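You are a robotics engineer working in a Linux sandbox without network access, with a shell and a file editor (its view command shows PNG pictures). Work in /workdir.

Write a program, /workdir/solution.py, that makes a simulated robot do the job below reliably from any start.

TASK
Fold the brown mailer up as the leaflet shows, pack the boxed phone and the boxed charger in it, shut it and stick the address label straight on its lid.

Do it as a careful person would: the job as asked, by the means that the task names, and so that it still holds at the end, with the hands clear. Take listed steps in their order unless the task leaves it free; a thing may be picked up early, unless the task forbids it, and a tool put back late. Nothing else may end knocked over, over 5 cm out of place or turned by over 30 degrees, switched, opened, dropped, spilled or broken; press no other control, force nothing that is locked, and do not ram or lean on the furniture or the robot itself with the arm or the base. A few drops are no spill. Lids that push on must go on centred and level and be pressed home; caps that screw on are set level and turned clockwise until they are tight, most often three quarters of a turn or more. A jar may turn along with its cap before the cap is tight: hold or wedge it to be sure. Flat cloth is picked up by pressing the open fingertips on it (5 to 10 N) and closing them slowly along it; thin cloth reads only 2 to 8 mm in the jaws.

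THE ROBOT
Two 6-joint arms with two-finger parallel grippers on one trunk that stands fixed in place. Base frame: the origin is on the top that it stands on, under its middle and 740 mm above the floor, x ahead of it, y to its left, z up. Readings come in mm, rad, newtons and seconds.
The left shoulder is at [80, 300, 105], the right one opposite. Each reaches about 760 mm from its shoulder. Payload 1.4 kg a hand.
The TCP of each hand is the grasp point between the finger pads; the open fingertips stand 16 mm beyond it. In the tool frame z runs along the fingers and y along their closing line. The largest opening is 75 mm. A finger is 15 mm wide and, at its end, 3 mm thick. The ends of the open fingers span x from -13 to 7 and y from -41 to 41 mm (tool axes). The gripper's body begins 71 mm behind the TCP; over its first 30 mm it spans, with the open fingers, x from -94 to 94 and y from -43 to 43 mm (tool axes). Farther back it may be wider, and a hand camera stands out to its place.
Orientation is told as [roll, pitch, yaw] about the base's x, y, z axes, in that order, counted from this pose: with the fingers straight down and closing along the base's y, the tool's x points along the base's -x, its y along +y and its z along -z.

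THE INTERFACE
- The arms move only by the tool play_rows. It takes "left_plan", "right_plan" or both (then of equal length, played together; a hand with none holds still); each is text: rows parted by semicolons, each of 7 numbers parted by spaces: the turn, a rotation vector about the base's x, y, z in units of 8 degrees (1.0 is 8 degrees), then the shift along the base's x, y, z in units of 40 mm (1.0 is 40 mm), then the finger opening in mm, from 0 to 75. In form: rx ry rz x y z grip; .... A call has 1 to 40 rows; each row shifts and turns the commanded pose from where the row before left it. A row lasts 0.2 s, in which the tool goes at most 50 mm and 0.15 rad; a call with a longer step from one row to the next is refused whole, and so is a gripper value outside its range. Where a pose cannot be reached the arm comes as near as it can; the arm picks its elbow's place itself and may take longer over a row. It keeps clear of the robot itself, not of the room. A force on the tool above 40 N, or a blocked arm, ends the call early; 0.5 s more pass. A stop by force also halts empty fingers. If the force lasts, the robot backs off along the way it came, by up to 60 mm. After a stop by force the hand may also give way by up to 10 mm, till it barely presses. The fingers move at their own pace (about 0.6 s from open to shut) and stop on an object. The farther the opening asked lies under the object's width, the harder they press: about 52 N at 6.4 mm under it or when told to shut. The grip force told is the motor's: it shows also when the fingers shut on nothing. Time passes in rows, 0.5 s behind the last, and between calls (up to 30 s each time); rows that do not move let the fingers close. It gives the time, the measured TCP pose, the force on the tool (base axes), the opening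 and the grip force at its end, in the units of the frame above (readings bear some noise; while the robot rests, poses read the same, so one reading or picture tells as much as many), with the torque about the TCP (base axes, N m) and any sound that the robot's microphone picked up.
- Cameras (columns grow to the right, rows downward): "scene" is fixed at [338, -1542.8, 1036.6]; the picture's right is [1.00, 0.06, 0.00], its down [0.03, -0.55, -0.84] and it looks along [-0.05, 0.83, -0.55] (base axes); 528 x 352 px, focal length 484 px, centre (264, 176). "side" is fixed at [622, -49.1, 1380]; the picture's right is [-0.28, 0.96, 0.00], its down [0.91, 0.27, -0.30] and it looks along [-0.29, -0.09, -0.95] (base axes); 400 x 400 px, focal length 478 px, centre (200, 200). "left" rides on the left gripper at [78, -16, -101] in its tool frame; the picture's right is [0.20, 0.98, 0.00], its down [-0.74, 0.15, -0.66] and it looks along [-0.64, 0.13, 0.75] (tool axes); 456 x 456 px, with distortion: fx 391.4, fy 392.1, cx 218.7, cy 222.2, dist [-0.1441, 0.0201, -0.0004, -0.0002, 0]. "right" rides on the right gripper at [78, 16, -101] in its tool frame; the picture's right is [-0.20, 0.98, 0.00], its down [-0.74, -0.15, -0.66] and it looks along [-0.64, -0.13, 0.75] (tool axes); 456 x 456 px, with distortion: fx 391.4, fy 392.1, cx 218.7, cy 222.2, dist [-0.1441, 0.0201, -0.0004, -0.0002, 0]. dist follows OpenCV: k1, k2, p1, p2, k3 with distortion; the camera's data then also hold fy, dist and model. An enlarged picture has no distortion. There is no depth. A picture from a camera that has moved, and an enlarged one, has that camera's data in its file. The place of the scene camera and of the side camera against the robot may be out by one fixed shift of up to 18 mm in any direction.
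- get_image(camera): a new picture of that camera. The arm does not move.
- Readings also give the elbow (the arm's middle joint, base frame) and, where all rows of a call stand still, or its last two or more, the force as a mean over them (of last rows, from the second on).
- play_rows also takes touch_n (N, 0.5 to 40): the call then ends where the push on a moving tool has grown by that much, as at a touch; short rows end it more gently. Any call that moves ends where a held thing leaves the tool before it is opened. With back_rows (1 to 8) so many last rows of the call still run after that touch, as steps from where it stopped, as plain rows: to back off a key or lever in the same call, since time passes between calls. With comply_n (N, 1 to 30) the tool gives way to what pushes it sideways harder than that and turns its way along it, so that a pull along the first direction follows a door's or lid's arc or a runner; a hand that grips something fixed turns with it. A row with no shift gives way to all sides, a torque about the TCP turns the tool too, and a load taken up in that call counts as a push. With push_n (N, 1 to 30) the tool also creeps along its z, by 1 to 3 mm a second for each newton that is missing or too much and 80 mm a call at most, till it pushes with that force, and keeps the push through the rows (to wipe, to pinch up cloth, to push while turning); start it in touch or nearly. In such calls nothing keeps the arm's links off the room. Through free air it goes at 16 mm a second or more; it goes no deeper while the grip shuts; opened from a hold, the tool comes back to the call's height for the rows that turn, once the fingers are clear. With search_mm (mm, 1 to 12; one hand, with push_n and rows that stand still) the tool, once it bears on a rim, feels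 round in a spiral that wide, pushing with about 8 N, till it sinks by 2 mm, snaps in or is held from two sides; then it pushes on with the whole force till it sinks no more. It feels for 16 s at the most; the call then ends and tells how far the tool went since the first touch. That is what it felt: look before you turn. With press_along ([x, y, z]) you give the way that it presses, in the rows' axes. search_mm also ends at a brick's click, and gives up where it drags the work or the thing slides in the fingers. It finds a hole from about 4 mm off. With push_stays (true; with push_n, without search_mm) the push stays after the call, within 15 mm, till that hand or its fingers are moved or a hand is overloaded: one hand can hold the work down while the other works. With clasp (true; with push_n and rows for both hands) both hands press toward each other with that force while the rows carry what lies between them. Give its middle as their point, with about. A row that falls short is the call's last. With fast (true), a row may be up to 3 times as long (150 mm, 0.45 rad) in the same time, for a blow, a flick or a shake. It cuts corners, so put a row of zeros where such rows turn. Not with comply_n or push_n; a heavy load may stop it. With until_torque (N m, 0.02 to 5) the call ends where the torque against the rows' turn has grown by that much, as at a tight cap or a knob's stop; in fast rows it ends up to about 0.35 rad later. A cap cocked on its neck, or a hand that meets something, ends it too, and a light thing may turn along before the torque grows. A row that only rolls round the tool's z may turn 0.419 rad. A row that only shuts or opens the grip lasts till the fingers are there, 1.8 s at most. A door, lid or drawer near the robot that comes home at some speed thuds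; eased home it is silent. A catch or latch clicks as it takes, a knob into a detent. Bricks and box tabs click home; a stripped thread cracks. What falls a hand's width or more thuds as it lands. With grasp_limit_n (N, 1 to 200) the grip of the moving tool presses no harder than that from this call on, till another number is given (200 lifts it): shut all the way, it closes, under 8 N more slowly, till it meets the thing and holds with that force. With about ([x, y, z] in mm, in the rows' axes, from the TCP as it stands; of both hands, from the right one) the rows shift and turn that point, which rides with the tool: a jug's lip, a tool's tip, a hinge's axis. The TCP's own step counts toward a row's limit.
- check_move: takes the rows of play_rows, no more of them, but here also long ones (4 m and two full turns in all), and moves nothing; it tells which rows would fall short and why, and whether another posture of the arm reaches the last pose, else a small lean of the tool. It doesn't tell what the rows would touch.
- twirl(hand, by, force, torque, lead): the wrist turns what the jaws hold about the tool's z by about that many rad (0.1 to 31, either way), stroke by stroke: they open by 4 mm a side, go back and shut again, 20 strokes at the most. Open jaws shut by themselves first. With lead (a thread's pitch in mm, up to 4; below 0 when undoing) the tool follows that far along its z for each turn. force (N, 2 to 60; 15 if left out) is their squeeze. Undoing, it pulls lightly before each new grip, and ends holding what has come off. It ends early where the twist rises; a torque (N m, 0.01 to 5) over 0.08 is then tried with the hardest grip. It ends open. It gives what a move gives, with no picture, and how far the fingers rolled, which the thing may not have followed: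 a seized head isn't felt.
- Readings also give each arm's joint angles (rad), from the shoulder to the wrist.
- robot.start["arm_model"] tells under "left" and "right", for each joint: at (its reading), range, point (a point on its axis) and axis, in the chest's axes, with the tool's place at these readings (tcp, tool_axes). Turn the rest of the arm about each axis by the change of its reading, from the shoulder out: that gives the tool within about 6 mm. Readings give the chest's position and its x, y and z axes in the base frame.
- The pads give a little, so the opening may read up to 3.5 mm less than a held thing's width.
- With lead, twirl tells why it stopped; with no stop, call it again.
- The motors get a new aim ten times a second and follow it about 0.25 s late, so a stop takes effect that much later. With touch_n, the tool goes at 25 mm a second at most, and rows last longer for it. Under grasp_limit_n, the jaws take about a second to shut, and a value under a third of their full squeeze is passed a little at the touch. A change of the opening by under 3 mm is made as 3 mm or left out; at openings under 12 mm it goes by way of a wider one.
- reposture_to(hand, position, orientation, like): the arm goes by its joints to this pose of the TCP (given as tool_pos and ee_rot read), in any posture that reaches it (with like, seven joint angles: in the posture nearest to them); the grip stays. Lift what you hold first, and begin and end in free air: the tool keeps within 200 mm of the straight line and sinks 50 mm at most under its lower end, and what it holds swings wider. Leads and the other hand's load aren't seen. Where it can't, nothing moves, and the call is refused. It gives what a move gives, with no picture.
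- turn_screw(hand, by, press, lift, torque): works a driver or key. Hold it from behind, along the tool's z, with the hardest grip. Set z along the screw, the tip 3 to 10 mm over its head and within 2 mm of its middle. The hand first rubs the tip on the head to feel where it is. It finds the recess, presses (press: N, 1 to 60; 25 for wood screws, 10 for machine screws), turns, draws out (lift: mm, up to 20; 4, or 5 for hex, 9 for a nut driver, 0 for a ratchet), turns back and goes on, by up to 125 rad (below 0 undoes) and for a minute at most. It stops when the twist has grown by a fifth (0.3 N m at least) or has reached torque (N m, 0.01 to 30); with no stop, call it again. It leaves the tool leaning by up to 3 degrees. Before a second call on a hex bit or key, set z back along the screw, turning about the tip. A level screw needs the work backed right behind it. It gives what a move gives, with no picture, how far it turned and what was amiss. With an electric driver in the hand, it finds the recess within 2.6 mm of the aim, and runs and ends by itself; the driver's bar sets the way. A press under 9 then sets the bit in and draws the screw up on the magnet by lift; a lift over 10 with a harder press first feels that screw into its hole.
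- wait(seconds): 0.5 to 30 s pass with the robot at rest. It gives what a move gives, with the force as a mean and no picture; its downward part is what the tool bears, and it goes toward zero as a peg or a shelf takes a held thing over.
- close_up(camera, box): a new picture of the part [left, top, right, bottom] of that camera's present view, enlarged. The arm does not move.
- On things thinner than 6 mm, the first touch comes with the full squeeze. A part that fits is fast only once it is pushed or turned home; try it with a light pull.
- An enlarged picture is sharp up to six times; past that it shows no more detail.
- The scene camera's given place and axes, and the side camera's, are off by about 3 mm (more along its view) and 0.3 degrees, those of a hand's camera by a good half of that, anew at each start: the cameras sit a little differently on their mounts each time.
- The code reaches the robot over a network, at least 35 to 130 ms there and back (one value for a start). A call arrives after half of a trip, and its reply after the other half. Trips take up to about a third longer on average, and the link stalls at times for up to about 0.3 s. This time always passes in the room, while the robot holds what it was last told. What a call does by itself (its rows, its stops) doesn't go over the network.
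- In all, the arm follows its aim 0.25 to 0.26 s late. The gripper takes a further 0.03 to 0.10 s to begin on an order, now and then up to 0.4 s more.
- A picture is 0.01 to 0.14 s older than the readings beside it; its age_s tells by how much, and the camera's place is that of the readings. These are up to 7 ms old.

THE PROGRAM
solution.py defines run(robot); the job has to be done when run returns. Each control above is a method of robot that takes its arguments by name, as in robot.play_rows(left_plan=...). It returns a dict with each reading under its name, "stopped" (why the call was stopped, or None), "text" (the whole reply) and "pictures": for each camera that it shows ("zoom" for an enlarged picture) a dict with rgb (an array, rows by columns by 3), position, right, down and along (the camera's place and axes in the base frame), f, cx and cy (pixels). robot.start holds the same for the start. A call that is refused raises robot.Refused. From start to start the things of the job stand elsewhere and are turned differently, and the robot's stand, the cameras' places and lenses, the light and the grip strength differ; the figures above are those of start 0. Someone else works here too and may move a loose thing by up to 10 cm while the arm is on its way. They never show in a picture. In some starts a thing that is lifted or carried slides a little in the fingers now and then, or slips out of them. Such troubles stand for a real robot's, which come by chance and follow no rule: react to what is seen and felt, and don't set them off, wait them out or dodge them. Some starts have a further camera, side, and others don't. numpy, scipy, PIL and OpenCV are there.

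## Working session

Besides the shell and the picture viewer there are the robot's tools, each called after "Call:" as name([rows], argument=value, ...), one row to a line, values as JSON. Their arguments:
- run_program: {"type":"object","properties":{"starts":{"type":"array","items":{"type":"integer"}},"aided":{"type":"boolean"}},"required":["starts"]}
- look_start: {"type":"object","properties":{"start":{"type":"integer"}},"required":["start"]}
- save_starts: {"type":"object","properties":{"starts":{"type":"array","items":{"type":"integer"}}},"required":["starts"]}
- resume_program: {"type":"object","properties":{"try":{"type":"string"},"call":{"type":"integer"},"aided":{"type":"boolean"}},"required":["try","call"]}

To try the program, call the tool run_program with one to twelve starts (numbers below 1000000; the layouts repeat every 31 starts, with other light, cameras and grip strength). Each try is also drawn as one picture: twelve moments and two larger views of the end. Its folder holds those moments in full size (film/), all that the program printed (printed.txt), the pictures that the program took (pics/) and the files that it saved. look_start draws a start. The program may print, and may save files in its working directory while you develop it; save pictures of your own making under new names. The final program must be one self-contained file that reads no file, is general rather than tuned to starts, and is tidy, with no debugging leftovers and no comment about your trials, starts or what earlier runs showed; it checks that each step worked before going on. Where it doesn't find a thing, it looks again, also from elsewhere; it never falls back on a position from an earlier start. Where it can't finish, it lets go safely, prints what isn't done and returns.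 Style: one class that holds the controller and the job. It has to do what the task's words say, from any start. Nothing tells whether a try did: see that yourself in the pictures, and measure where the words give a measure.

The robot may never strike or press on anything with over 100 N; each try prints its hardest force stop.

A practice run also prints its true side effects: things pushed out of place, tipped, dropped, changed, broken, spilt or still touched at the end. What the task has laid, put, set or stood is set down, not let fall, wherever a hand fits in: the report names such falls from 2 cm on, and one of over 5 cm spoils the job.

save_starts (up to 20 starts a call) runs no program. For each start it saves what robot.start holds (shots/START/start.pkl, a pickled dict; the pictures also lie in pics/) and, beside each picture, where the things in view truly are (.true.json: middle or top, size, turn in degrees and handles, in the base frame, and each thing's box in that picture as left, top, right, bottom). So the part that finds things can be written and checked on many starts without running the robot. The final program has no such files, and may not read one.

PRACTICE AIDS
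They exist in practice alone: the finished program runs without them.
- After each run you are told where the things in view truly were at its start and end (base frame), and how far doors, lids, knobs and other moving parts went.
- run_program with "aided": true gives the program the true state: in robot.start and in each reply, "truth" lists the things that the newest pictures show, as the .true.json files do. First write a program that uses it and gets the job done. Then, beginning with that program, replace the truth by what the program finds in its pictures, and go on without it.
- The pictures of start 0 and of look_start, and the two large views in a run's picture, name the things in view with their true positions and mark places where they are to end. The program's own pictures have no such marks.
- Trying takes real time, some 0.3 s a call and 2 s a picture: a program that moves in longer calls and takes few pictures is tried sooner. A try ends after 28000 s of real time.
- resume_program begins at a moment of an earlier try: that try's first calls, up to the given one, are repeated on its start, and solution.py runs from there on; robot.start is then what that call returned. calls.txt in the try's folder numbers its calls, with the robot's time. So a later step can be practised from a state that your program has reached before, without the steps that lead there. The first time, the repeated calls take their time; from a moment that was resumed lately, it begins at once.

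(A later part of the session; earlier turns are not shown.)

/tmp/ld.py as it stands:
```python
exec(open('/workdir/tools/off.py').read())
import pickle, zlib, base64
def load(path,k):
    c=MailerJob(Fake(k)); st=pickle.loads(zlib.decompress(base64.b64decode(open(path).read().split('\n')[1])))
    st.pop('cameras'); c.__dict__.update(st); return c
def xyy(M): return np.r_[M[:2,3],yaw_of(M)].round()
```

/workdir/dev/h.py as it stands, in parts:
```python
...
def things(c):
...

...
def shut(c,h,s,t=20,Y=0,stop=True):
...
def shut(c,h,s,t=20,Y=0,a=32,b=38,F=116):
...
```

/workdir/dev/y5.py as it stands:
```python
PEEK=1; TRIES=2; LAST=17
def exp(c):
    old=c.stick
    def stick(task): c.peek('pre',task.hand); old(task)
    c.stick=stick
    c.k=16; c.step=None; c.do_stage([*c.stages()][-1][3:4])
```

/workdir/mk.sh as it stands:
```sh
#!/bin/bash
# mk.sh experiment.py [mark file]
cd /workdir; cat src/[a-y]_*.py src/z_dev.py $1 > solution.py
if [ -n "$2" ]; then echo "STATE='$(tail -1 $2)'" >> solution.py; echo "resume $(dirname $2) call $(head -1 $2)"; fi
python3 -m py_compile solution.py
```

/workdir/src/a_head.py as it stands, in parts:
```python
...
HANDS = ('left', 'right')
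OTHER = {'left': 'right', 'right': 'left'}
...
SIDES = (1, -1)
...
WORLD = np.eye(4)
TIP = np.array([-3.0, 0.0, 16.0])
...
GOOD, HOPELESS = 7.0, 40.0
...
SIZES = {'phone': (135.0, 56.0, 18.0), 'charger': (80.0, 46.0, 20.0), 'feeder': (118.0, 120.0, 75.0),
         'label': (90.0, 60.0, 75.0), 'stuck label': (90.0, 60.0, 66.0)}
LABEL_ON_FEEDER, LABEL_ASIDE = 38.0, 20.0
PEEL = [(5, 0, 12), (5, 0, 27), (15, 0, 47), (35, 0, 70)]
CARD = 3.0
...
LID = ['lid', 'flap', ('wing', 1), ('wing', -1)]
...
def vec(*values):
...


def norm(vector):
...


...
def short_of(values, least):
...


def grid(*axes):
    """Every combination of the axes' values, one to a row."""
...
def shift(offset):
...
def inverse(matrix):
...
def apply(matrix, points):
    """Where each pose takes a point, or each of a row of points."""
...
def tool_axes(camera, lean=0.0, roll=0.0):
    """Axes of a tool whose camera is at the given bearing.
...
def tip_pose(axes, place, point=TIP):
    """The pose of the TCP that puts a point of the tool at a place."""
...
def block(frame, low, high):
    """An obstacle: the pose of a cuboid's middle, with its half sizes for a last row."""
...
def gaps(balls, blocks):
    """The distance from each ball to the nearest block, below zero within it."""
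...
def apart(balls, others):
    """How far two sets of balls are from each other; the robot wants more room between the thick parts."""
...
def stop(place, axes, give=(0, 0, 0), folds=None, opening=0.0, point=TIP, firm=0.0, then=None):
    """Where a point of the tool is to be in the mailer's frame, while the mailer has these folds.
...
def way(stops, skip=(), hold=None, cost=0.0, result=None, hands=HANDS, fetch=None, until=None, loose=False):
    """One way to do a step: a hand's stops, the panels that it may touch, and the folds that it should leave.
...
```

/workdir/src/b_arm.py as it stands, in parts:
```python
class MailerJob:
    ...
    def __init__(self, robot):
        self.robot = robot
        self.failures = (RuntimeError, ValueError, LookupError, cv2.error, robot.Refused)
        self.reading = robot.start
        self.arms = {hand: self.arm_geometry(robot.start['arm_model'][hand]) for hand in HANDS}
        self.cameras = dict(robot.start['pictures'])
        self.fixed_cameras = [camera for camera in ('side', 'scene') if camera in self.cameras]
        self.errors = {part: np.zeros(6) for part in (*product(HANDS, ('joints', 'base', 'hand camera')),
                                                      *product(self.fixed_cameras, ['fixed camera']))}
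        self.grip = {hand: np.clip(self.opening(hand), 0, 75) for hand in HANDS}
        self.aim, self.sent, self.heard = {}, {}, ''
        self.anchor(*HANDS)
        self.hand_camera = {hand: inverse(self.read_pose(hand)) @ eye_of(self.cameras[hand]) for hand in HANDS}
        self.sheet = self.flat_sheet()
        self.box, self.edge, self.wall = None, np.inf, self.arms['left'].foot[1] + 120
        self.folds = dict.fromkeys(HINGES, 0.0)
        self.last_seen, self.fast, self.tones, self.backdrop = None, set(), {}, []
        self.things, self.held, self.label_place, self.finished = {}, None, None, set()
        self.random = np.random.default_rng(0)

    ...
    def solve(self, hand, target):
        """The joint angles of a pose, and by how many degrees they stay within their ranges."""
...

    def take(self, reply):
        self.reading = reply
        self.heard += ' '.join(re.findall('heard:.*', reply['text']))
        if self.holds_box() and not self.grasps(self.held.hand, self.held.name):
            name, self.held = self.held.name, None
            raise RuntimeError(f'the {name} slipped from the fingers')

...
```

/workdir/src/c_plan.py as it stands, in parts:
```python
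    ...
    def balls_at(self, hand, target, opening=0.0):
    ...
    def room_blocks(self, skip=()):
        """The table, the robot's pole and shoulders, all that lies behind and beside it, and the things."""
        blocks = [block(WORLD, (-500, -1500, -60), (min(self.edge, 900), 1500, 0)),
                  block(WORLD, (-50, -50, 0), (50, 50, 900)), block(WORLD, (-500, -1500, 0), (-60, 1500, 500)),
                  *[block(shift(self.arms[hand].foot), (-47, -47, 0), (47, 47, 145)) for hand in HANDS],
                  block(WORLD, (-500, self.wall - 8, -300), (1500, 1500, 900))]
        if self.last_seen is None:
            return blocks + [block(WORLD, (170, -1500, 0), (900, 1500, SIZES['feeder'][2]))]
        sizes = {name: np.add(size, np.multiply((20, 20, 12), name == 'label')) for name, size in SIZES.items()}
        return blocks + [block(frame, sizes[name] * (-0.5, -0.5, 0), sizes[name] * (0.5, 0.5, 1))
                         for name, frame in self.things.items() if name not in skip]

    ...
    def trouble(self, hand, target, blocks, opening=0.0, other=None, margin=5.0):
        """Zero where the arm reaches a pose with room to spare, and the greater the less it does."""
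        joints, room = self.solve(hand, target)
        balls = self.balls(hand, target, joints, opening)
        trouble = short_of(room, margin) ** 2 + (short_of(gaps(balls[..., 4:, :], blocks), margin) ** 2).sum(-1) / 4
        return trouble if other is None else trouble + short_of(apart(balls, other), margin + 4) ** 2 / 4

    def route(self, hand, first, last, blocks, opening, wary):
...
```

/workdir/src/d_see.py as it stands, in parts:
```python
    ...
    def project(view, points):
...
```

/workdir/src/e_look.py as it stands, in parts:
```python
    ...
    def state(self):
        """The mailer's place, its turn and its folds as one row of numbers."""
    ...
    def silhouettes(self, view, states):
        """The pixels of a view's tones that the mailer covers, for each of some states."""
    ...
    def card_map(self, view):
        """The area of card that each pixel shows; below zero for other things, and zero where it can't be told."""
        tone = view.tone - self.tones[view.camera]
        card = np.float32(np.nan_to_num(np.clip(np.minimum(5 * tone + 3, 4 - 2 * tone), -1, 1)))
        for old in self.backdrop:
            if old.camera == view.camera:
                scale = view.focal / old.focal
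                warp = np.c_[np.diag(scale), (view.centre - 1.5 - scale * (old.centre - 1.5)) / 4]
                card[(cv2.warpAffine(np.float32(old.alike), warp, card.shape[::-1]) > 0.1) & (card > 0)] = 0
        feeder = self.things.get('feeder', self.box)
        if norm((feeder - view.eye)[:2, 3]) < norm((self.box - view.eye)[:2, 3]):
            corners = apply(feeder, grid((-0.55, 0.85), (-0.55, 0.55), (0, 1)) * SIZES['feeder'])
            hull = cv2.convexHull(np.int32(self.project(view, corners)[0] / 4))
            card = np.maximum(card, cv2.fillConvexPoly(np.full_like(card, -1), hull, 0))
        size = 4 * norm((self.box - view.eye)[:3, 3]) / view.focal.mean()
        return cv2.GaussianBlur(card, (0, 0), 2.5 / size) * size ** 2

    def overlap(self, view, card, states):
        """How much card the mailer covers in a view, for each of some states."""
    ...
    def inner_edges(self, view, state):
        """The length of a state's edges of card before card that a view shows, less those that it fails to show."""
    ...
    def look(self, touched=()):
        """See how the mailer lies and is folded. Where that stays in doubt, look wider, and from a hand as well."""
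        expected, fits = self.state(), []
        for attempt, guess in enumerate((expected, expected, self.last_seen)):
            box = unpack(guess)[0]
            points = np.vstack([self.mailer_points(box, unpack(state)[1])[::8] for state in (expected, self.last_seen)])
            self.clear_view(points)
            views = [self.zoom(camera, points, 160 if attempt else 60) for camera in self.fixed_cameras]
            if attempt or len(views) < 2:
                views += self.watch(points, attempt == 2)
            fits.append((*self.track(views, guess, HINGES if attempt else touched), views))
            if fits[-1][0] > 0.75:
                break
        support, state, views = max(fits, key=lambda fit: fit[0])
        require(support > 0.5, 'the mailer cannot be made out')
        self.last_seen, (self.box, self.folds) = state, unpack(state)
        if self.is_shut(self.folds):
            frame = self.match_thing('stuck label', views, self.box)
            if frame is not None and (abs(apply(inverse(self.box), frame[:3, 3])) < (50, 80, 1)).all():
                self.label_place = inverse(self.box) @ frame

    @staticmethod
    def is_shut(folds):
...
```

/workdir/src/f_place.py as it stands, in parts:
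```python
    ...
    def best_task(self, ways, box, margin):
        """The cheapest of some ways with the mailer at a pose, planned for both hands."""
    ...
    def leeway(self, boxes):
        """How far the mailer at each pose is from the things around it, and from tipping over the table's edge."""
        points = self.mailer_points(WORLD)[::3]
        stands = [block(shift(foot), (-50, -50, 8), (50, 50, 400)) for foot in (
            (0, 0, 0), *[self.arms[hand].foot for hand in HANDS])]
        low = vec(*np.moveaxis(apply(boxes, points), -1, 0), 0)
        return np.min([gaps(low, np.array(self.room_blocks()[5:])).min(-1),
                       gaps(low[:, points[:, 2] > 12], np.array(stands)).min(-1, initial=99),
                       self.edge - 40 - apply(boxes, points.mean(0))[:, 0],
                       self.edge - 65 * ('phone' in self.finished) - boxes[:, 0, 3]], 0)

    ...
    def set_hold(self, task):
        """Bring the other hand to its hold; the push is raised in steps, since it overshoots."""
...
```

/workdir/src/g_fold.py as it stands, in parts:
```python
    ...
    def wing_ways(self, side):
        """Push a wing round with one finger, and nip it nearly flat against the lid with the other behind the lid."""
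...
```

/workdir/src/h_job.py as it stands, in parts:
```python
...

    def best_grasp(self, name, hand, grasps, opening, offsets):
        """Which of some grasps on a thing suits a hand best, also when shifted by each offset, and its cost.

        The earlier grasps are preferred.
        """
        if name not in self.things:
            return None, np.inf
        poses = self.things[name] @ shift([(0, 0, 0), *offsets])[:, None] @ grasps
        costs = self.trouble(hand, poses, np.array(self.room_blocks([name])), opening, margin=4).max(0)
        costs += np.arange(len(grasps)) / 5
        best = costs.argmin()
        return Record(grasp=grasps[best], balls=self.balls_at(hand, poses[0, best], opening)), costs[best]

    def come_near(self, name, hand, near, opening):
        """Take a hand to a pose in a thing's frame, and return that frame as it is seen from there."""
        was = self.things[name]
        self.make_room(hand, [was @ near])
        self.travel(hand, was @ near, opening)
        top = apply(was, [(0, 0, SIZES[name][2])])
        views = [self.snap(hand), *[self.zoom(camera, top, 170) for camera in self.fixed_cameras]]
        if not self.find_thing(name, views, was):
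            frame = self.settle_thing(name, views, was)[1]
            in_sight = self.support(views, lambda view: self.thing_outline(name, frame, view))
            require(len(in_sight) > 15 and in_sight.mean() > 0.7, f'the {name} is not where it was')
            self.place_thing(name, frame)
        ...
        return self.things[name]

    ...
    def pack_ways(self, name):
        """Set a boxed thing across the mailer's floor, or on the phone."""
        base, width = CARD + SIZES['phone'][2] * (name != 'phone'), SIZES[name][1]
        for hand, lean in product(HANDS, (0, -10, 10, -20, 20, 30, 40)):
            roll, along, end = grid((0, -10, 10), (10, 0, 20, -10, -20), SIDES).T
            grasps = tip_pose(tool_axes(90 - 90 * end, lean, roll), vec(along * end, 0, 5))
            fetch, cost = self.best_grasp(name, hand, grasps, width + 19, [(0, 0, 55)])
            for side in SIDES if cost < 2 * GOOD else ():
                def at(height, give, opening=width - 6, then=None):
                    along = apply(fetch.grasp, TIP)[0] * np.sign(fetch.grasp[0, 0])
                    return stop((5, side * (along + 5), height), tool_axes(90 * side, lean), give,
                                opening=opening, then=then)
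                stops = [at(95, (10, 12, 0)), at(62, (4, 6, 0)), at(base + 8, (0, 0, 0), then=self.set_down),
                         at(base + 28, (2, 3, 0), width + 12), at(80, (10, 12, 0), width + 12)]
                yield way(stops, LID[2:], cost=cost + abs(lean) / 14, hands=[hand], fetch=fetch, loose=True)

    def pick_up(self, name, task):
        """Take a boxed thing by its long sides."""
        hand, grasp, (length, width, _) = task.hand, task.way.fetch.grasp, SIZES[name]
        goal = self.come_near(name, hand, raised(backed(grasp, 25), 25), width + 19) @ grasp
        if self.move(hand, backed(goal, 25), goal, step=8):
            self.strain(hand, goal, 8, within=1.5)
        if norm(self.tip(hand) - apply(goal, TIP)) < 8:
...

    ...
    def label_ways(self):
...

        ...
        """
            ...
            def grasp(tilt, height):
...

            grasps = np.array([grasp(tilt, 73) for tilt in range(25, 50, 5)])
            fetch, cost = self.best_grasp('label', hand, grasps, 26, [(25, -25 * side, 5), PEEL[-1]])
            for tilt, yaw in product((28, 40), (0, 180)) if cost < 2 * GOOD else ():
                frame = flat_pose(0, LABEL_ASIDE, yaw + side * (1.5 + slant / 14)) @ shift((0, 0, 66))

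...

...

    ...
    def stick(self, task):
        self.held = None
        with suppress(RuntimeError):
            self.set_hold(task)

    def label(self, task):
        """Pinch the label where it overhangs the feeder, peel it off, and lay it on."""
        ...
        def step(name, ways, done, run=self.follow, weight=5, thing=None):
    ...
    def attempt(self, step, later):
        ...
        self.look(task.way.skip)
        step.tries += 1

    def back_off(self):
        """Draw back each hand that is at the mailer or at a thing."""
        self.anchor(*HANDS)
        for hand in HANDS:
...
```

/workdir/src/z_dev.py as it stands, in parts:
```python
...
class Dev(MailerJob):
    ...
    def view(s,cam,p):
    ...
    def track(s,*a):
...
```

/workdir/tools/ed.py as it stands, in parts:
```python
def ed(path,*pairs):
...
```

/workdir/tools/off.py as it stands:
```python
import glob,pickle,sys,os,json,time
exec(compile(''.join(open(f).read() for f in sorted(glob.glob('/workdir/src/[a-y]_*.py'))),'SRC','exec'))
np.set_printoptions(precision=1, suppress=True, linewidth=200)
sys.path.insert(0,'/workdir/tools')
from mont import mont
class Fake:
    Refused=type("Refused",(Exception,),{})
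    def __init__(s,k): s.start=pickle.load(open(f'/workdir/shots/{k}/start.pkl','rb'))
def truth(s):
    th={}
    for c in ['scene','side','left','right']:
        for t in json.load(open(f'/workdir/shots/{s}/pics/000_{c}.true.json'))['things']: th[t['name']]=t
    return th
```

```bash
cd /workdir; cp -r src old/src_ctx13a; cat tools/ed.py; cat /tmp/s3.py | head -30; cat > /tmp/e1.py <<'E'
exec(open('/workdir/tools/ed.py').read())
ed('b_arm.py' if 'def take(self' in open('/workdir/src/b_arm.py').read() else 'a_head.py',
"""        self.heard += ' '.join(re.findall('heard:.*', reply['text']))
""","""        self.heard += ' '.join(re.findall('heard:.*', reply['text']))
        self.crowded = min(3, self.crowded + ('meet the other arm' in reply['text']))
""")
ed('a_head.py' if 'self.aim, self.sent, self.heard' in open('/workdir/src/a_head.py').read() else 'b_arm.py',
"self.aim, self.sent, self.heard = {}, {}, ''","self.aim, self.sent, self.heard, self.crowded = {}, {}, '', 0")
ed('c_plan.py',
"""        blocks = [block(WORLD, (-500, -1500, -60), (min(self.edge, 900), 1500, 0)),
""","""        berth = 47 + 4 * self.crowded
        blocks = [block(WORLD, (-500, -1500, -60), (min(self.edge, 900), 1500, 0)),
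""",
"""                  *[block(shift(self.arms[hand].foot), (-47, -47, 0), (47, 47, 145)) for hand in HANDS],
""","""                  *[block(shift(self.arms[hand].foot), *corners) for hand in HANDS for corners in (
                      [(-44, -44, 0), (44, 44, 65)], [(-47, -berth, 65), (15 + berth, berth, 150)])],
""",
'''        """Zero where the arm reaches a pose with room to spare, and the greater the less it does."""
''','''        """Zero where the arm reaches a pose with room to spare, and the greater the less it does.

        Each time that the robot has found its arms too near each other in this step, more room between them counts.
        """
''',
"""        return trouble if other is None else trouble + short_of(apart(balls, other), margin + 4) ** 2 / 4
""","""        gap = np.inf if other is None else apart(balls, other)
        return trouble + short_of(gap, margin + 4) ** 2 / 4 + self.crowded * short_of(gap, 60) / 12
""")
ed('f_place.py',"self.room_blocks()[5:]","self.room_blocks()[7:]")
ed('h_job.py',
("    def best_grasp(","    def come_near("),
'''    def best_grasp(self, name, hand, grasps, costs, opening, offsets):
        """Which of some grasps on a thing suits a hand best, also when shifted by each offset, and its cost."""
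        if name not in self.things:
            return None, np.inf
        poses = self.things[name] @ shift([(0, 0, 0), *offsets])[:, None] @ grasps
        costs = costs + self.trouble(hand, poses, np.array(self.room_blocks([name])), opening, margin=4).max(0)
        best = costs.argmin()
        return Record(grasp=grasps[best], balls=self.balls_at(hand, poses[0, best], opening)), costs[best]

''',
("""        \"\"\"Set a boxed thing across""","    def pick_up("),
'''        """Set a boxed thing across the mailer's floor, or on the phone.

        Fingers that come to it somewhat askew pull it square as they shut.
        """
        base, width = CARD + SIZES['phone'][2] * (name != 'phone'), SIZES[name][1]
        roll, twist, along, end = grid((0, -10, 10), (0, -14, 14), (10, 0, 20, -10, -20), SIDES).T
        for hand, lean in product(HANDS, (0, -10, 10, -20, 20, 30, 40, 48)):
            height = max(5, abs(lean) / 5)
            grasps = tip_pose(tool_axes(90 - 90 * end + twist, lean, roll), vec(along * end, 0, height))
            costs = (abs(roll) + abs(twist)) / 6 + abs(along - 9) / 20
            fetch, cost = self.best_grasp(name, hand, grasps, costs, width + 19, [(0, 0, 55)])
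            for side in SIDES if cost < 2 * GOOD else ():
                def at(z, give, opening=width - 6, then=None):
                    aside = apply(fetch.grasp, TIP)[0] * np.sign(fetch.grasp[0, 0]) + 5
                    return stop((5, side * aside, z + height), tool_axes(90 * side, lean), give, opening=opening,
                                then=then)
                stops = [at(90, (10, 12, 0)), at(57, (4, 6, 0)), at(base + 3, (0, 0, 0), then=self.set_down),
                         at(base + 23, (2, 3, 0), width + 12), at(75, (10, 12, 0), width + 12)]
                yield way(stops, LID[2:], cost=cost + abs(lean) / 14, hands=[hand], fetch=fetch, loose=True)

''',
"""            fetch, cost = self.best_grasp('label', hand, grasps, 26, [(25, -25 * side, 5), PEEL[-1]])
""","""            fetch, cost = self.best_grasp('label', hand, grasps, np.arange(5) / 5, 26, [(25, -25 * side, 5), PEEL[-1]])
""",
"""        self.held = None
        with suppress(RuntimeError):
            self.set_hold(task)
""","""        self.held = None
        self.finished.add('label')
        with suppress(RuntimeError):
            self.set_hold(task)
""",
"""        step.tries += 1

""","""        step.tries += 1
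        if step.done():
            self.crowded = 0

""")
ed('e_look.py',
("        feeder = self.things.get('feeder', self.box)","        size = 4 * norm("),
"""        feeder, covers = self.things.get('feeder', self.box), []
        if norm((feeder - view.eye)[:2, 3]) < norm((self.box - view.eye)[:2, 3]):
            covers.append(apply(feeder, grid((-0.55, 0.85), (-0.55, 0.55), (0, 1)) * SIZES['feeder']))
        if 'label' in self.finished:
            covers.append(apply(self.box, grid((-55, 55), (LABEL_ASIDE - 42, LABEL_ASIDE + 42), [66])))
        for corners in covers:
            hull = cv2.convexHull(np.int32(self.project(view, corners)[0] / 4))
            card = np.maximum(card, cv2.fillConvexPoly(np.full_like(card, -1), hull, 0))
""",
"""                self.label_place = inverse(self.box) @ frame
""","""                self.label_place = inverse(self.box) @ frame
                self.fast.update(LID)
""")
E
python3 /tmp/e1.py; diff -r old/src_ctx13a src | head -150; awk 'length>120{print FILENAME":"FNR}' src/[a-y]*.py
```

```text
def ed(path,*pairs):
    p='/workdir/src/'+path; s=open(p).read()
    for a,b in zip(pairs[::2],pairs[1::2]):
        if isinstance(a,tuple):
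            i=s.index(a[0]); j=s.index(a[1],i) if a[1] else len(s); s=s[:i]+b+s[j:]
        else:
            assert s.count(a)>=1,(path,a); s=s.replace(a,b)
    open(p,'w').write(s)
exec(open('/tmp/ld.py').read())
def views_of(run,k,ns):
    R=pickle.load(open(f'runs/{run}/rec.pkl','rb')); c=load(f'runs/{run}/mark_01.txt',k); V=[]
    for r in R:
        if r['n'] in ns:
            c.reading=r['r']; V.append(c.view(r['cam'],dict(r['pic'],rgb=cv2.imdecode(r['pic']['rgb'],1)[:,:,::-1].copy())))
    return c,V,R
if __name__=='__main__':
    c,V,R=views_of('106_start200',14,(0,41,42,46,47))
    T=flat_pose(211,172,-4)
    for vs in (V[:2],V[2:4],V[:4],V[4:]):
        s,f=c.settle_thing('label',vs,T); print([v.camera for v in vs],round(s,2),xyy(f))
        sweep=grid(range(40, 460, 12), range(-850, 620, 12), range(0, 360, 18))
        fr=c.search(vs, lambda _: c.thing_outline('label', WORLD, None, 16), flat_pose(*sweep.T), 9)
        d=norm((fr-T)[:,:3,3])+abs(wrap(yaw_of(fr)+4)); print('  rank',np.flatnonzero(d<25)[:3], [xyy(x) for x in fr[:4]], c.match_thing('label',vs))
diff -r old/src_ctx13a/b_arm.py src/b_arm.py
16c16
<         self.aim, self.sent, self.heard = {}, {}, ''
---
>         self.aim, self.sent, self.heard, self.crowded = {}, {}, '', 0
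130a131
>         self.crowded = min(3, self.crowded + ('meet the other arm' in reply['text']))
diff -r old/src_ctx13a/c_plan.py src/c_plan.py
29a30
>         berth = 47 + 4 * self.crowded
32c33,34
<                   *[block(shift(self.arms[hand].foot), (-47, -47, 0), (47, 47, 145)) for hand in HANDS],
---
>                   *[block(shift(self.arms[hand].foot), *corners) for hand in HANDS for corners in (
>                       [(-44, -44, 0), (44, 44, 65)], [(-47, -berth, 65), (15 + berth, berth, 150)])],
50c52,55
<         """Zero where the arm reaches a pose with room to spare, and the greater the less it does."""
---
>         """Zero where the arm reaches a pose with room to spare, and the greater the less it does.
> 
>         Each time that the robot has found its arms too near each other in this step, more room between them counts.
>         """
54c59,60
<         return trouble if other is None else trouble + short_of(apart(balls, other), margin + 4) ** 2 / 4
---
>         gap = np.inf if other is None else apart(balls, other)
>         return trouble + short_of(gap, margin + 4) ** 2 / 4 + self.crowded * short_of(gap, 60) / 12
diff -r old/src_ctx13a/e_look.py src/e_look.py
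37c37
<         feeder = self.things.get('feeder', self.box)
---
>         feeder, covers = self.things.get('feeder', self.box), []
39c39,42
<             corners = apply(feeder, grid((-0.55, 0.85), (-0.55, 0.55), (0, 1)) * SIZES['feeder'])
---
>             covers.append(apply(feeder, grid((-0.55, 0.85), (-0.55, 0.55), (0, 1)) * SIZES['feeder']))
>         if 'label' in self.finished:
>             covers.append(apply(self.box, grid((-55, 55), (LABEL_ASIDE - 42, LABEL_ASIDE + 42), [66])))
>         for corners in covers:
131a135
>                 self.fast.update(LID)
diff -r old/src_ctx13a/f_place.py src/f_place.py
106c106
<         return np.min([gaps(low, np.array(self.room_blocks()[5:])).min(-1),
---
>         return np.min([gaps(low, np.array(self.room_blocks()[7:])).min(-1),
diff -r old/src_ctx13a/h_job.py src/h_job.py
4,8c4,5
<     def best_grasp(self, name, hand, grasps, opening, offsets):
<         """Which of some grasps on a thing suits a hand best, also when shifted by each offset, and its cost.
< 
<         The earlier grasps are preferred.
<         """
---
>     def best_grasp(self, name, hand, grasps, costs, opening, offsets):
>         """Which of some grasps on a thing suits a hand best, also when shifted by each offset, and its cost."""
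12,13c9
<         costs = self.trouble(hand, poses, np.array(self.room_blocks([name])), opening, margin=4).max(0)
<         costs += np.arange(len(grasps)) / 5
---
>         costs = costs + self.trouble(hand, poses, np.array(self.room_blocks([name])), opening, margin=4).max(0)
39c35,38
<         """Set a boxed thing across the mailer's floor, or on the phone."""
---
>         """Set a boxed thing across the mailer's floor, or on the phone.
> 
>         Fingers that come to it somewhat askew pull it square as they shut.
>         """
41,44c40,45
<         for hand, lean in product(HANDS, (0, -10, 10, -20, 20, 30, 40)):
<             roll, along, end = grid((0, -10, 10), (10, 0, 20, -10, -20), SIDES).T
<             grasps = tip_pose(tool_axes(90 - 90 * end, lean, roll), vec(along * end, 0, 5))
<             fetch, cost = self.best_grasp(name, hand, grasps, width + 19, [(0, 0, 55)])
---
>         roll, twist, along, end = grid((0, -10, 10), (0, -14, 14), (10, 0, 20, -10, -20), SIDES).T
>         for hand, lean in product(HANDS, (0, -10, 10, -20, 20, 30, 40, 48)):
>             height = max(5, abs(lean) / 5)
>             grasps = tip_pose(tool_axes(90 - 90 * end + twist, lean, roll), vec(along * end, 0, height))
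>             costs = (abs(roll) + abs(twist)) / 6 + abs(along - 9) / 20
>             fetch, cost = self.best_grasp(name, hand, grasps, costs, width + 19, [(0, 0, 55)])
46,51c47,52
<                 def at(height, give, opening=width - 6, then=None):
<                     along = apply(fetch.grasp, TIP)[0] * np.sign(fetch.grasp[0, 0])
<                     return stop((5, side * (along + 5), height), tool_axes(90 * side, lean), give,
<                                 opening=opening, then=then)
<                 stops = [at(95, (10, 12, 0)), at(62, (4, 6, 0)), at(base + 8, (0, 0, 0), then=self.set_down),
<                          at(base + 28, (2, 3, 0), width + 12), at(80, (10, 12, 0), width + 12)]
---
>                 def at(z, give, opening=width - 6, then=None):
>                     aside = apply(fetch.grasp, TIP)[0] * np.sign(fetch.grasp[0, 0]) + 5
>                     return stop((5, side * aside, z + height), tool_axes(90 * side, lean), give, opening=opening,
>                                 then=then)
>                 stops = [at(90, (10, 12, 0)), at(57, (4, 6, 0)), at(base + 3, (0, 0, 0), then=self.set_down),
>                          at(base + 23, (2, 3, 0), width + 12), at(75, (10, 12, 0), width + 12)]
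100c101
<             fetch, cost = self.best_grasp('label', hand, grasps, 26, [(25, -25 * side, 5), PEEL[-1]])
---
>             fetch, cost = self.best_grasp('label', hand, grasps, np.arange(5) / 5, 26, [(25, -25 * side, 5), PEEL[-1]])
131a133
>         self.finished.add('label')
205a208,209
>         if step.done():
>             self.crowded = 0
```

```bash
cd /workdir; cat > /tmp/t8.py <<'E'
exec(open('/tmp/ld.py').read())
c=load('runs/115_start376/mark_15.txt',4)
T=c.things['charger']; foot=c.arms['right'].foot
up=np.array([block(shift(foot),(-20,-40,70),(55,40,140))])
for c.crowded in (0,1,3):
  t0=time.time(); W=list(c.pack_ways('charger')); print('crowded',c.crowded,round(time.time()-t0,2))
  for w in W:
    h=w.hands[0]; t=c.best_task([w],c.box,5); g=w.fetch.grasp; G=T@g
    B=c.balls_at(h,G,65)
    print('  ',h,round(w.cost,1),round(t.cost,1),'tip',apply(g,TIP).round(),'z',g[:3,2].round(2).tolist(),'y',g[:3,1].round(2).tolist(),'gap',gaps(B[4:],up).min().round(), 'room',round(float(c.solve(h,G)[1])))
c=load('runs/115_start394/mark_12.txt',22)
R=pickle.load(open('runs/115_start394/rec.pkl','rb'))
r=[r for r in R if r['n']>=404][0]
c.box,c.folds=r['box'],r['folds']; c.reading=dict(c.reading,**r['r'])
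for c.crowded in range(4):
    t=c.best_task(list(c.wing_ways(1)),c.box,5); H=c.balls_at(OTHER[t.hand],t.hold)
    print(t.hand,round(t.cost,1),apply(inverse(c.box)@t.hold,TIP).round(),(inverse(c.box)@t.hold)[:3,2].round(2).tolist(),min(apart(c.balls_at(t.hand,P,at.opening),H) for P,at in zip(t.poses,t.way.stops)).round())
E
python3 /tmp/t8.py
```

```text
crowded 0 0.05
   left 5.2 5.2 tip [-20.   0.   8.] z [0.63, -0.17, -0.75] y [0.11, 0.98, -0.13] gap 11.0 room 67
   left 5.2 120.0 tip [-20.   0.   8.] z [0.63, -0.17, -0.75] y [0.11, 0.98, -0.13] gap 11.0 room 67
   left 3.5 3.5 tip [-10.   0.  10.] z [0.74, -0.0, -0.67] y [0.0, 1.0, 0.0] gap 11.0 room 70
   left 3.5 120.0 tip [-10.   0.  10.] z [0.74, -0.0, -0.67] y [0.0, 1.0, 0.0] gap 11.0 room 70
   right 9.3 120.0 tip [-20.   0.   5.] z [0.28, -0.25, -0.93] y [-0.3, -0.94, 0.16] gap 24.0 room 2
   right 9.3 120.0 tip [-20.   0.   5.] z [0.28, -0.25, -0.93] y [-0.3, -0.94, 0.16] gap 24.0 room 2
crowded 1 0.05
   left 5.7 5.7 tip [-20.   0.   8.] z [0.62, -0.16, -0.77] y [0.24, 0.97, 0.0] gap 16.0 room 67
   left 5.7 120.0 tip [-20.   0.   8.] z [0.62, -0.16, -0.77] y [0.24, 0.97, 0.0] gap 16.0 room 67
   left 4.0 4.0 tip [-20.   0.  10.] z [0.74, -0.0, -0.67] y [0.0, 1.0, 0.0] gap 21.0 room 67
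   left 4.0 120.0 tip [-20.   0.  10.] z [0.74, -0.0, -0.67] y [0.0, 1.0, 0.0] gap 21.0 room 67
   right 9.3 120.0 tip [-20.   0.   5.] z [0.28, -0.25, -0.93] y [-0.3, -0.94, 0.16] gap 24.0 room 2
   right 9.3 120.0 tip [-20.   0.   5.] z [0.28, -0.25, -0.93] y [-0.3, -0.94, 0.16] gap 24.0 room 2
crowded 3 0.05
   left 13.7 13.7 tip [-20.   0.   8.] z [0.57, -0.32, -0.75] y [0.35, 0.93, -0.13] gap 19.0 room 54
   left 13.7 120.0 tip [-20.   0.   8.] z [0.57, -0.32, -0.75] y [0.35, 0.93, -0.13] gap 19.0 room 54
   left 5.5 5.5 tip [-20.   0.  10.] z [0.74, -0.0, -0.67] y [0.0, 1.0, 0.0] gap 21.0 room 67
   left 5.5 120.0 tip [-20.   0.  10.] z [0.74, -0.0, -0.67] y [0.0, 1.0, 0.0] gap 21.0 room 67
   right 9.6 120.0 tip [-20.   0.   5.] z [0.28, -0.25, -0.93] y [-0.3, -0.94, 0.16] gap 24.0 room 2
   right 9.6 120.0 tip [-20.   0.   5.] z [0.28, -0.25, -0.93] y [-0.3, -0.94, 0.16] gap 24.0 room 2
right 2.1 [-25.  10.   7.] [-0.21, 0.12, -0.97] 29.0
right 3.6 [-10.  10.   7.] [-0.11, 0.3, -0.95] 50.0
right 4.0 [-10. -10.   7.] [-0.11, 0.3, -0.95] 58.0
right 4.1 [-10. -10.   7.] [-0.11, 0.3, -0.95] 58.0
```

```bash
cd /workdir; cat > /tmp/t11.py <<'E'
exec(open('/tmp/ld.py').read())
R=pickle.load(open('runs/115_start375/rec.pkl','rb'))
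for fin in (0,1):
  for seed in range(2):
    c=load('runs/115_start375/mark_18.txt',3); V=[]; c.random=np.random.default_rng(seed)
    if fin: c.finished.add('label')
    for r in R:
        if r['n'] in (689,692):
            c.reading=r['r']; V.append(c.view(r['cam'],dict(r['pic'],rgb=cv2.imdecode(r['pic']['rgb'],1)[:,:,::-1].copy())))
    s,st=c.track(V,c.state(),['lid']); print(fin,round(s,2),st[:7].round())
E
python3 /tmp/t11.py
```

```text
0 0.8 [ 335. -110.  -51.   90.   90.   56.   90.]
0 0.83 [ 334. -109.  -51.   90.   90.   53.   90.]
1 0.8 [ 335. -110.  -51.   90.   90.   56.   90.]
1 0.83 [ 334. -109.  -51.   90.   90.   53.   90.]
```

```bash
cd /workdir; python3 - <<'E'
import glob,pickle
n=[(f.split('/')[1],'side' in pickle.load(open(f,'rb'))['pictures']) for f in glob.glob('shots/*/start.pkl')]
print(len(n),[k for k,s in n if not s])
E
cat > /tmp/t11.py <<'E'
exec(open('/tmp/ld.py').read())
R=pickle.load(open('runs/115_start375/rec.pkl','rb'))
c=load('runs/115_start375/mark_18.txt',3); V=[]; c.finished.add('label')
for r in R:
    if r['n'] in (689,692):
        c.reading=r['r']; V.append(c.view(r['cam'],dict(r['pic'],rgb=cv2.imdecode(r['pic']['rgb'],1)[:,:,::-1].copy())))
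s0=c.state(); s1=s0.copy(); s1[5]=56; ims=[]
for v in V:
    card=c.card_map(v); print(v.camera,c.overlap(v,card,np.array([s0,s1])),c.inner_edges(v,s0),c.inner_edges(v,s1))
    im=cv2.cvtColor(np.uint8(127+127*card/abs(card).max()),cv2.COLOR_GRAY2BGR); im=cv2.resize(im,None,fx=2,fy=2)
    for m,col in zip(c.silhouettes(v,np.array([s0,s1])),((0,255,0),(0,0,255))):
        cv2.drawContours(im,cv2.findContours(cv2.resize(m,None,fx=2,fy=2),cv2.RETR_EXTERNAL,cv2.CHAIN_APPROX_NONE)[0],-1,col,1)
    ims.append(cv2.resize(im,None,fx=400/im.shape[0],fy=400/im.shape[0]))
cv2.imwrite('view/a.png',np.hstack(ims)); print(s0.round(),c.tones)
E
python3 /tmp/t11.py
```

```text
31 []
scene [27268.4 26709.5] 149.40746908437666 89.41001203684439
right [20973.  24609.3] 95.6221045911985 70.84829196463727
[ 335. -109.  -52.   90.   90.   90.   90.   90.   90.   97.   90.   81.   99.   90.   90.  107.   90.   81.   99.] {'scene': np.float64(2.2687507420778275), 'left': np.float64(1.9204223901033401), 'right': np.float64(2.643674351274967)}
```

View /workdir/view/a.png

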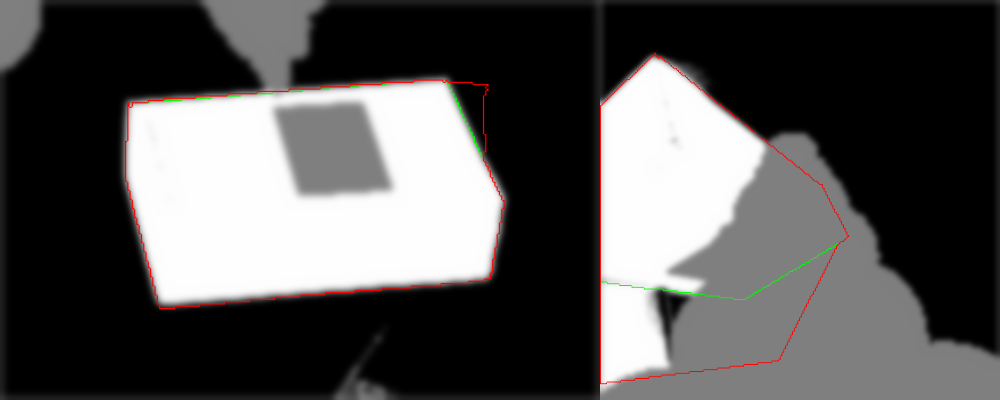

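```bash
cd /workdir; cat > /tmp/e2.py <<'E'
exec(open('/workdir/tools/ed.py').read())
ed('e_look.py',
("        feeder, covers = self.things.get(","        size = 4 * norm("),
"""        feeder = self.things.get('feeder', self.box)
        if norm((feeder - view.eye)[:2, 3]) < norm((self.box - view.eye)[:2, 3]):
            corners = apply(feeder, grid((-0.55, 0.85), (-0.55, 0.55), (0, 1)) * SIZES['feeder'])
            hull = cv2.convexHull(np.int32(self.project(view, corners)[0] / 4))
            card = np.maximum(card, cv2.fillConvexPoly(np.full_like(card, -1), hull, 0))
""")
ed('h_job.py',"        self.finished.add('label')\n","")
E
python3 /tmp/e2.py; diff old/src_ctx13a/e_look.py src/e_look.py; echo 'PEEK=0; TRIES=7; NOSIDE=((249,18),)' > dev/y5.py; ./mk.sh dev/y5.py; cat tools/dry.py | head -50; (python3 tools/dry.py 4 > /tmp/d4.txt 2>&1; tail -12 /tmp/d4.txt)
```

```text
131a132
>                 self.fast.update(LID)
# dry run of solution.py on a perfect, contact-free robot with a perfect job: python3 tools/dry.py START
import sys,os,pickle,json,numpy as np
k=int(sys.argv[1]); G={}; os.makedirs(f'/tmp/dry{k}',exist_ok=True); os.chdir(f'/tmp/dry{k}'); exec(open('/workdir/solution.py').read(),G)
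from scipy.spatial.transform import Rotation as Rot
WALL={0:632,4:728,6:780,13:636,19:540,21:648,30:572,7:480}
class Robot:
    dry=1
    class Refused(Exception): pass
    def __init__(s):
        s.start=pickle.load(open(f'/workdir/shots/{k}/start.pkl','rb')); th={}
        for c in ['scene','side','left','right']:
            for t in json.load(open(f'/workdir/shots/{k}/pics/000_{c}.true.json'))['things']: th[t['name']]=t
        s.j=G['MailerJob'](s); s.P={h:s.j.read_pose(h) for h in G['HANDS']}; s.r=dict(s.start,text=''); s.start['truth']=list(th.values())
    def upd(s):
        for h,P in s.P.items():
            q=s.j.solve(h,P)[0]; s.r[h+'_joint angles']=np.insert(q,2,0); s.r[h+'_tool_pos']=P[:3,3].copy(); s.r[h+'_ee_rot']=Rot.from_matrix(P[:3,:3]@G['TOOL_DOWN']).as_euler('xyz')
    def play_rows(s,left_plan=None,right_plan=None,**kw):
        s.r=dict(s.r)
        for h,p in(('left',left_plan),('right',right_plan)):
            for row in (p.split(';') if p else []):
                v=np.array(row.split(),float); assert np.linalg.norm(v[:3])*8<8.6 and np.linalg.norm(v[3:6])<1.25 and 0<=v[6]<=75,row
                s.P[h]=G['pose'](G['rotation'](v[:3]*8)@s.P[h][:3,:3],s.P[h][:3,3]+v[3:6]*40); s.r[h+'_gripper_width']=v[6]+5*(v[6] in(40,50))+9*(kw.get('grasp_limit_n')==10)
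        s.r['time']+=0.5+0.2*len((left_plan or right_plan).split(';')); s.upd(); return s.r
    def check_move(s,**k): return dict(text='ok')
    def wait(s,seconds): s.r['time']+=seconds; return s.r
    def close_up(s,camera,box): return dict(s.r,pictures={'zoom':s.start['pictures'][camera]})
    def get_image(s,camera): return dict(s.r,pictures={camera:s.start['pictures'][camera]})
D=G['Dev']; J=G['MailerJob']
def survey(s):
    try: J.survey(s)
    except RuntimeError as e: s.log('SURVEY',e)
    s.errors={k:v*0 for k,v in s.errors.items()}; s.anchor('left','right')
    m=s.truth['brown mailer']; s.box=G['flat_pose'](*m['centre'][:2],G['wrap'](m['yaw']-90,180)); s.sync(G['LOOKS'].keys()-{'stuck label'}); s.edge={6:365,15:365,13:398}.get(k,410); s.wall=WALL.get(k,436); s.truth={}; s.last_seen=s.state()
    s.robot.r.start['truth']=[]; s.robot.r.r.pop('truth',None)
    s.q=[]
    try: J.look(s); s.log('look',s.q,J.in_place(s)); s.folds['lid']=90; s.last_seen=s.state(); J.look(s)
    except RuntimeError as e: s.log('LOOK',e,s.q)
    s.log(s.match_thing('stuck label',[s.snap('side')],s.box))
    s.folds=dict.fromkeys(s.folds,0.); s.box=G['flat_pose'](*m['centre'][:2],G['wrap'](m['yaw']-90,180)); s.last_seen=s.state()
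def look(s,touched=()): s.clear_view(s.mailer_points()[::6]); s.box,s.folds=G["unpack"](s.state()); s.last_seen=s.state()
def find(s,name,views,near=None):
    old=dict(s.things); r=J.find_thing(s,name,views,near)
    if near is not None: s.things=old; return True
    return r
def stick(s,task): J.stick(s,task); s.label_place=G['flat_pose'](0,20,0)
def latch(s,task): s.heard='click'
D.survey=survey; D.look=look; D.find_thing=find; D.mark=lambda *a:None; D.in_place=lambda s:True; D.stick=stick; D.latch=latch
G['run'](Robot())
print(''.join(l for l in open('log.txt') if not l.startswith(('  T#','  E#','MARK','=='))))
#394 1059s carry r[66. 55. 36.] to [323. -61.  23.]
#409 1090s do r cost 0.1/0.1
#424 1129s do l cost 3.5/3.5
#430 1143s do l cost 2.7/1.2 hold [-70.  -0.  36.] z [ 0.6  0.  -0.8]
#435 1171s do l cost 2.7/1.2 hold [-70.  -0.  36.] z [ 0.6  0.  -0.8]
#458 1215s do l cost 0.0/0.0 hold [18. 12. 70.] z [ 0.  0. -1.]
  in hand #463 1230s ['side'] 0.12 [  9.1 -15.7  15.6]
  in hand #465 1232s ['side', 'right'] 0.12 [  9.1 -15.7  15.6]
  in hand #467 1235s ['side', 'right', 'right'] 0.12 [  9.1 -15.7  15.6]
#479 1266s do r cost 0.0/0.0
end #483 1280s real 98 cpu 106
```

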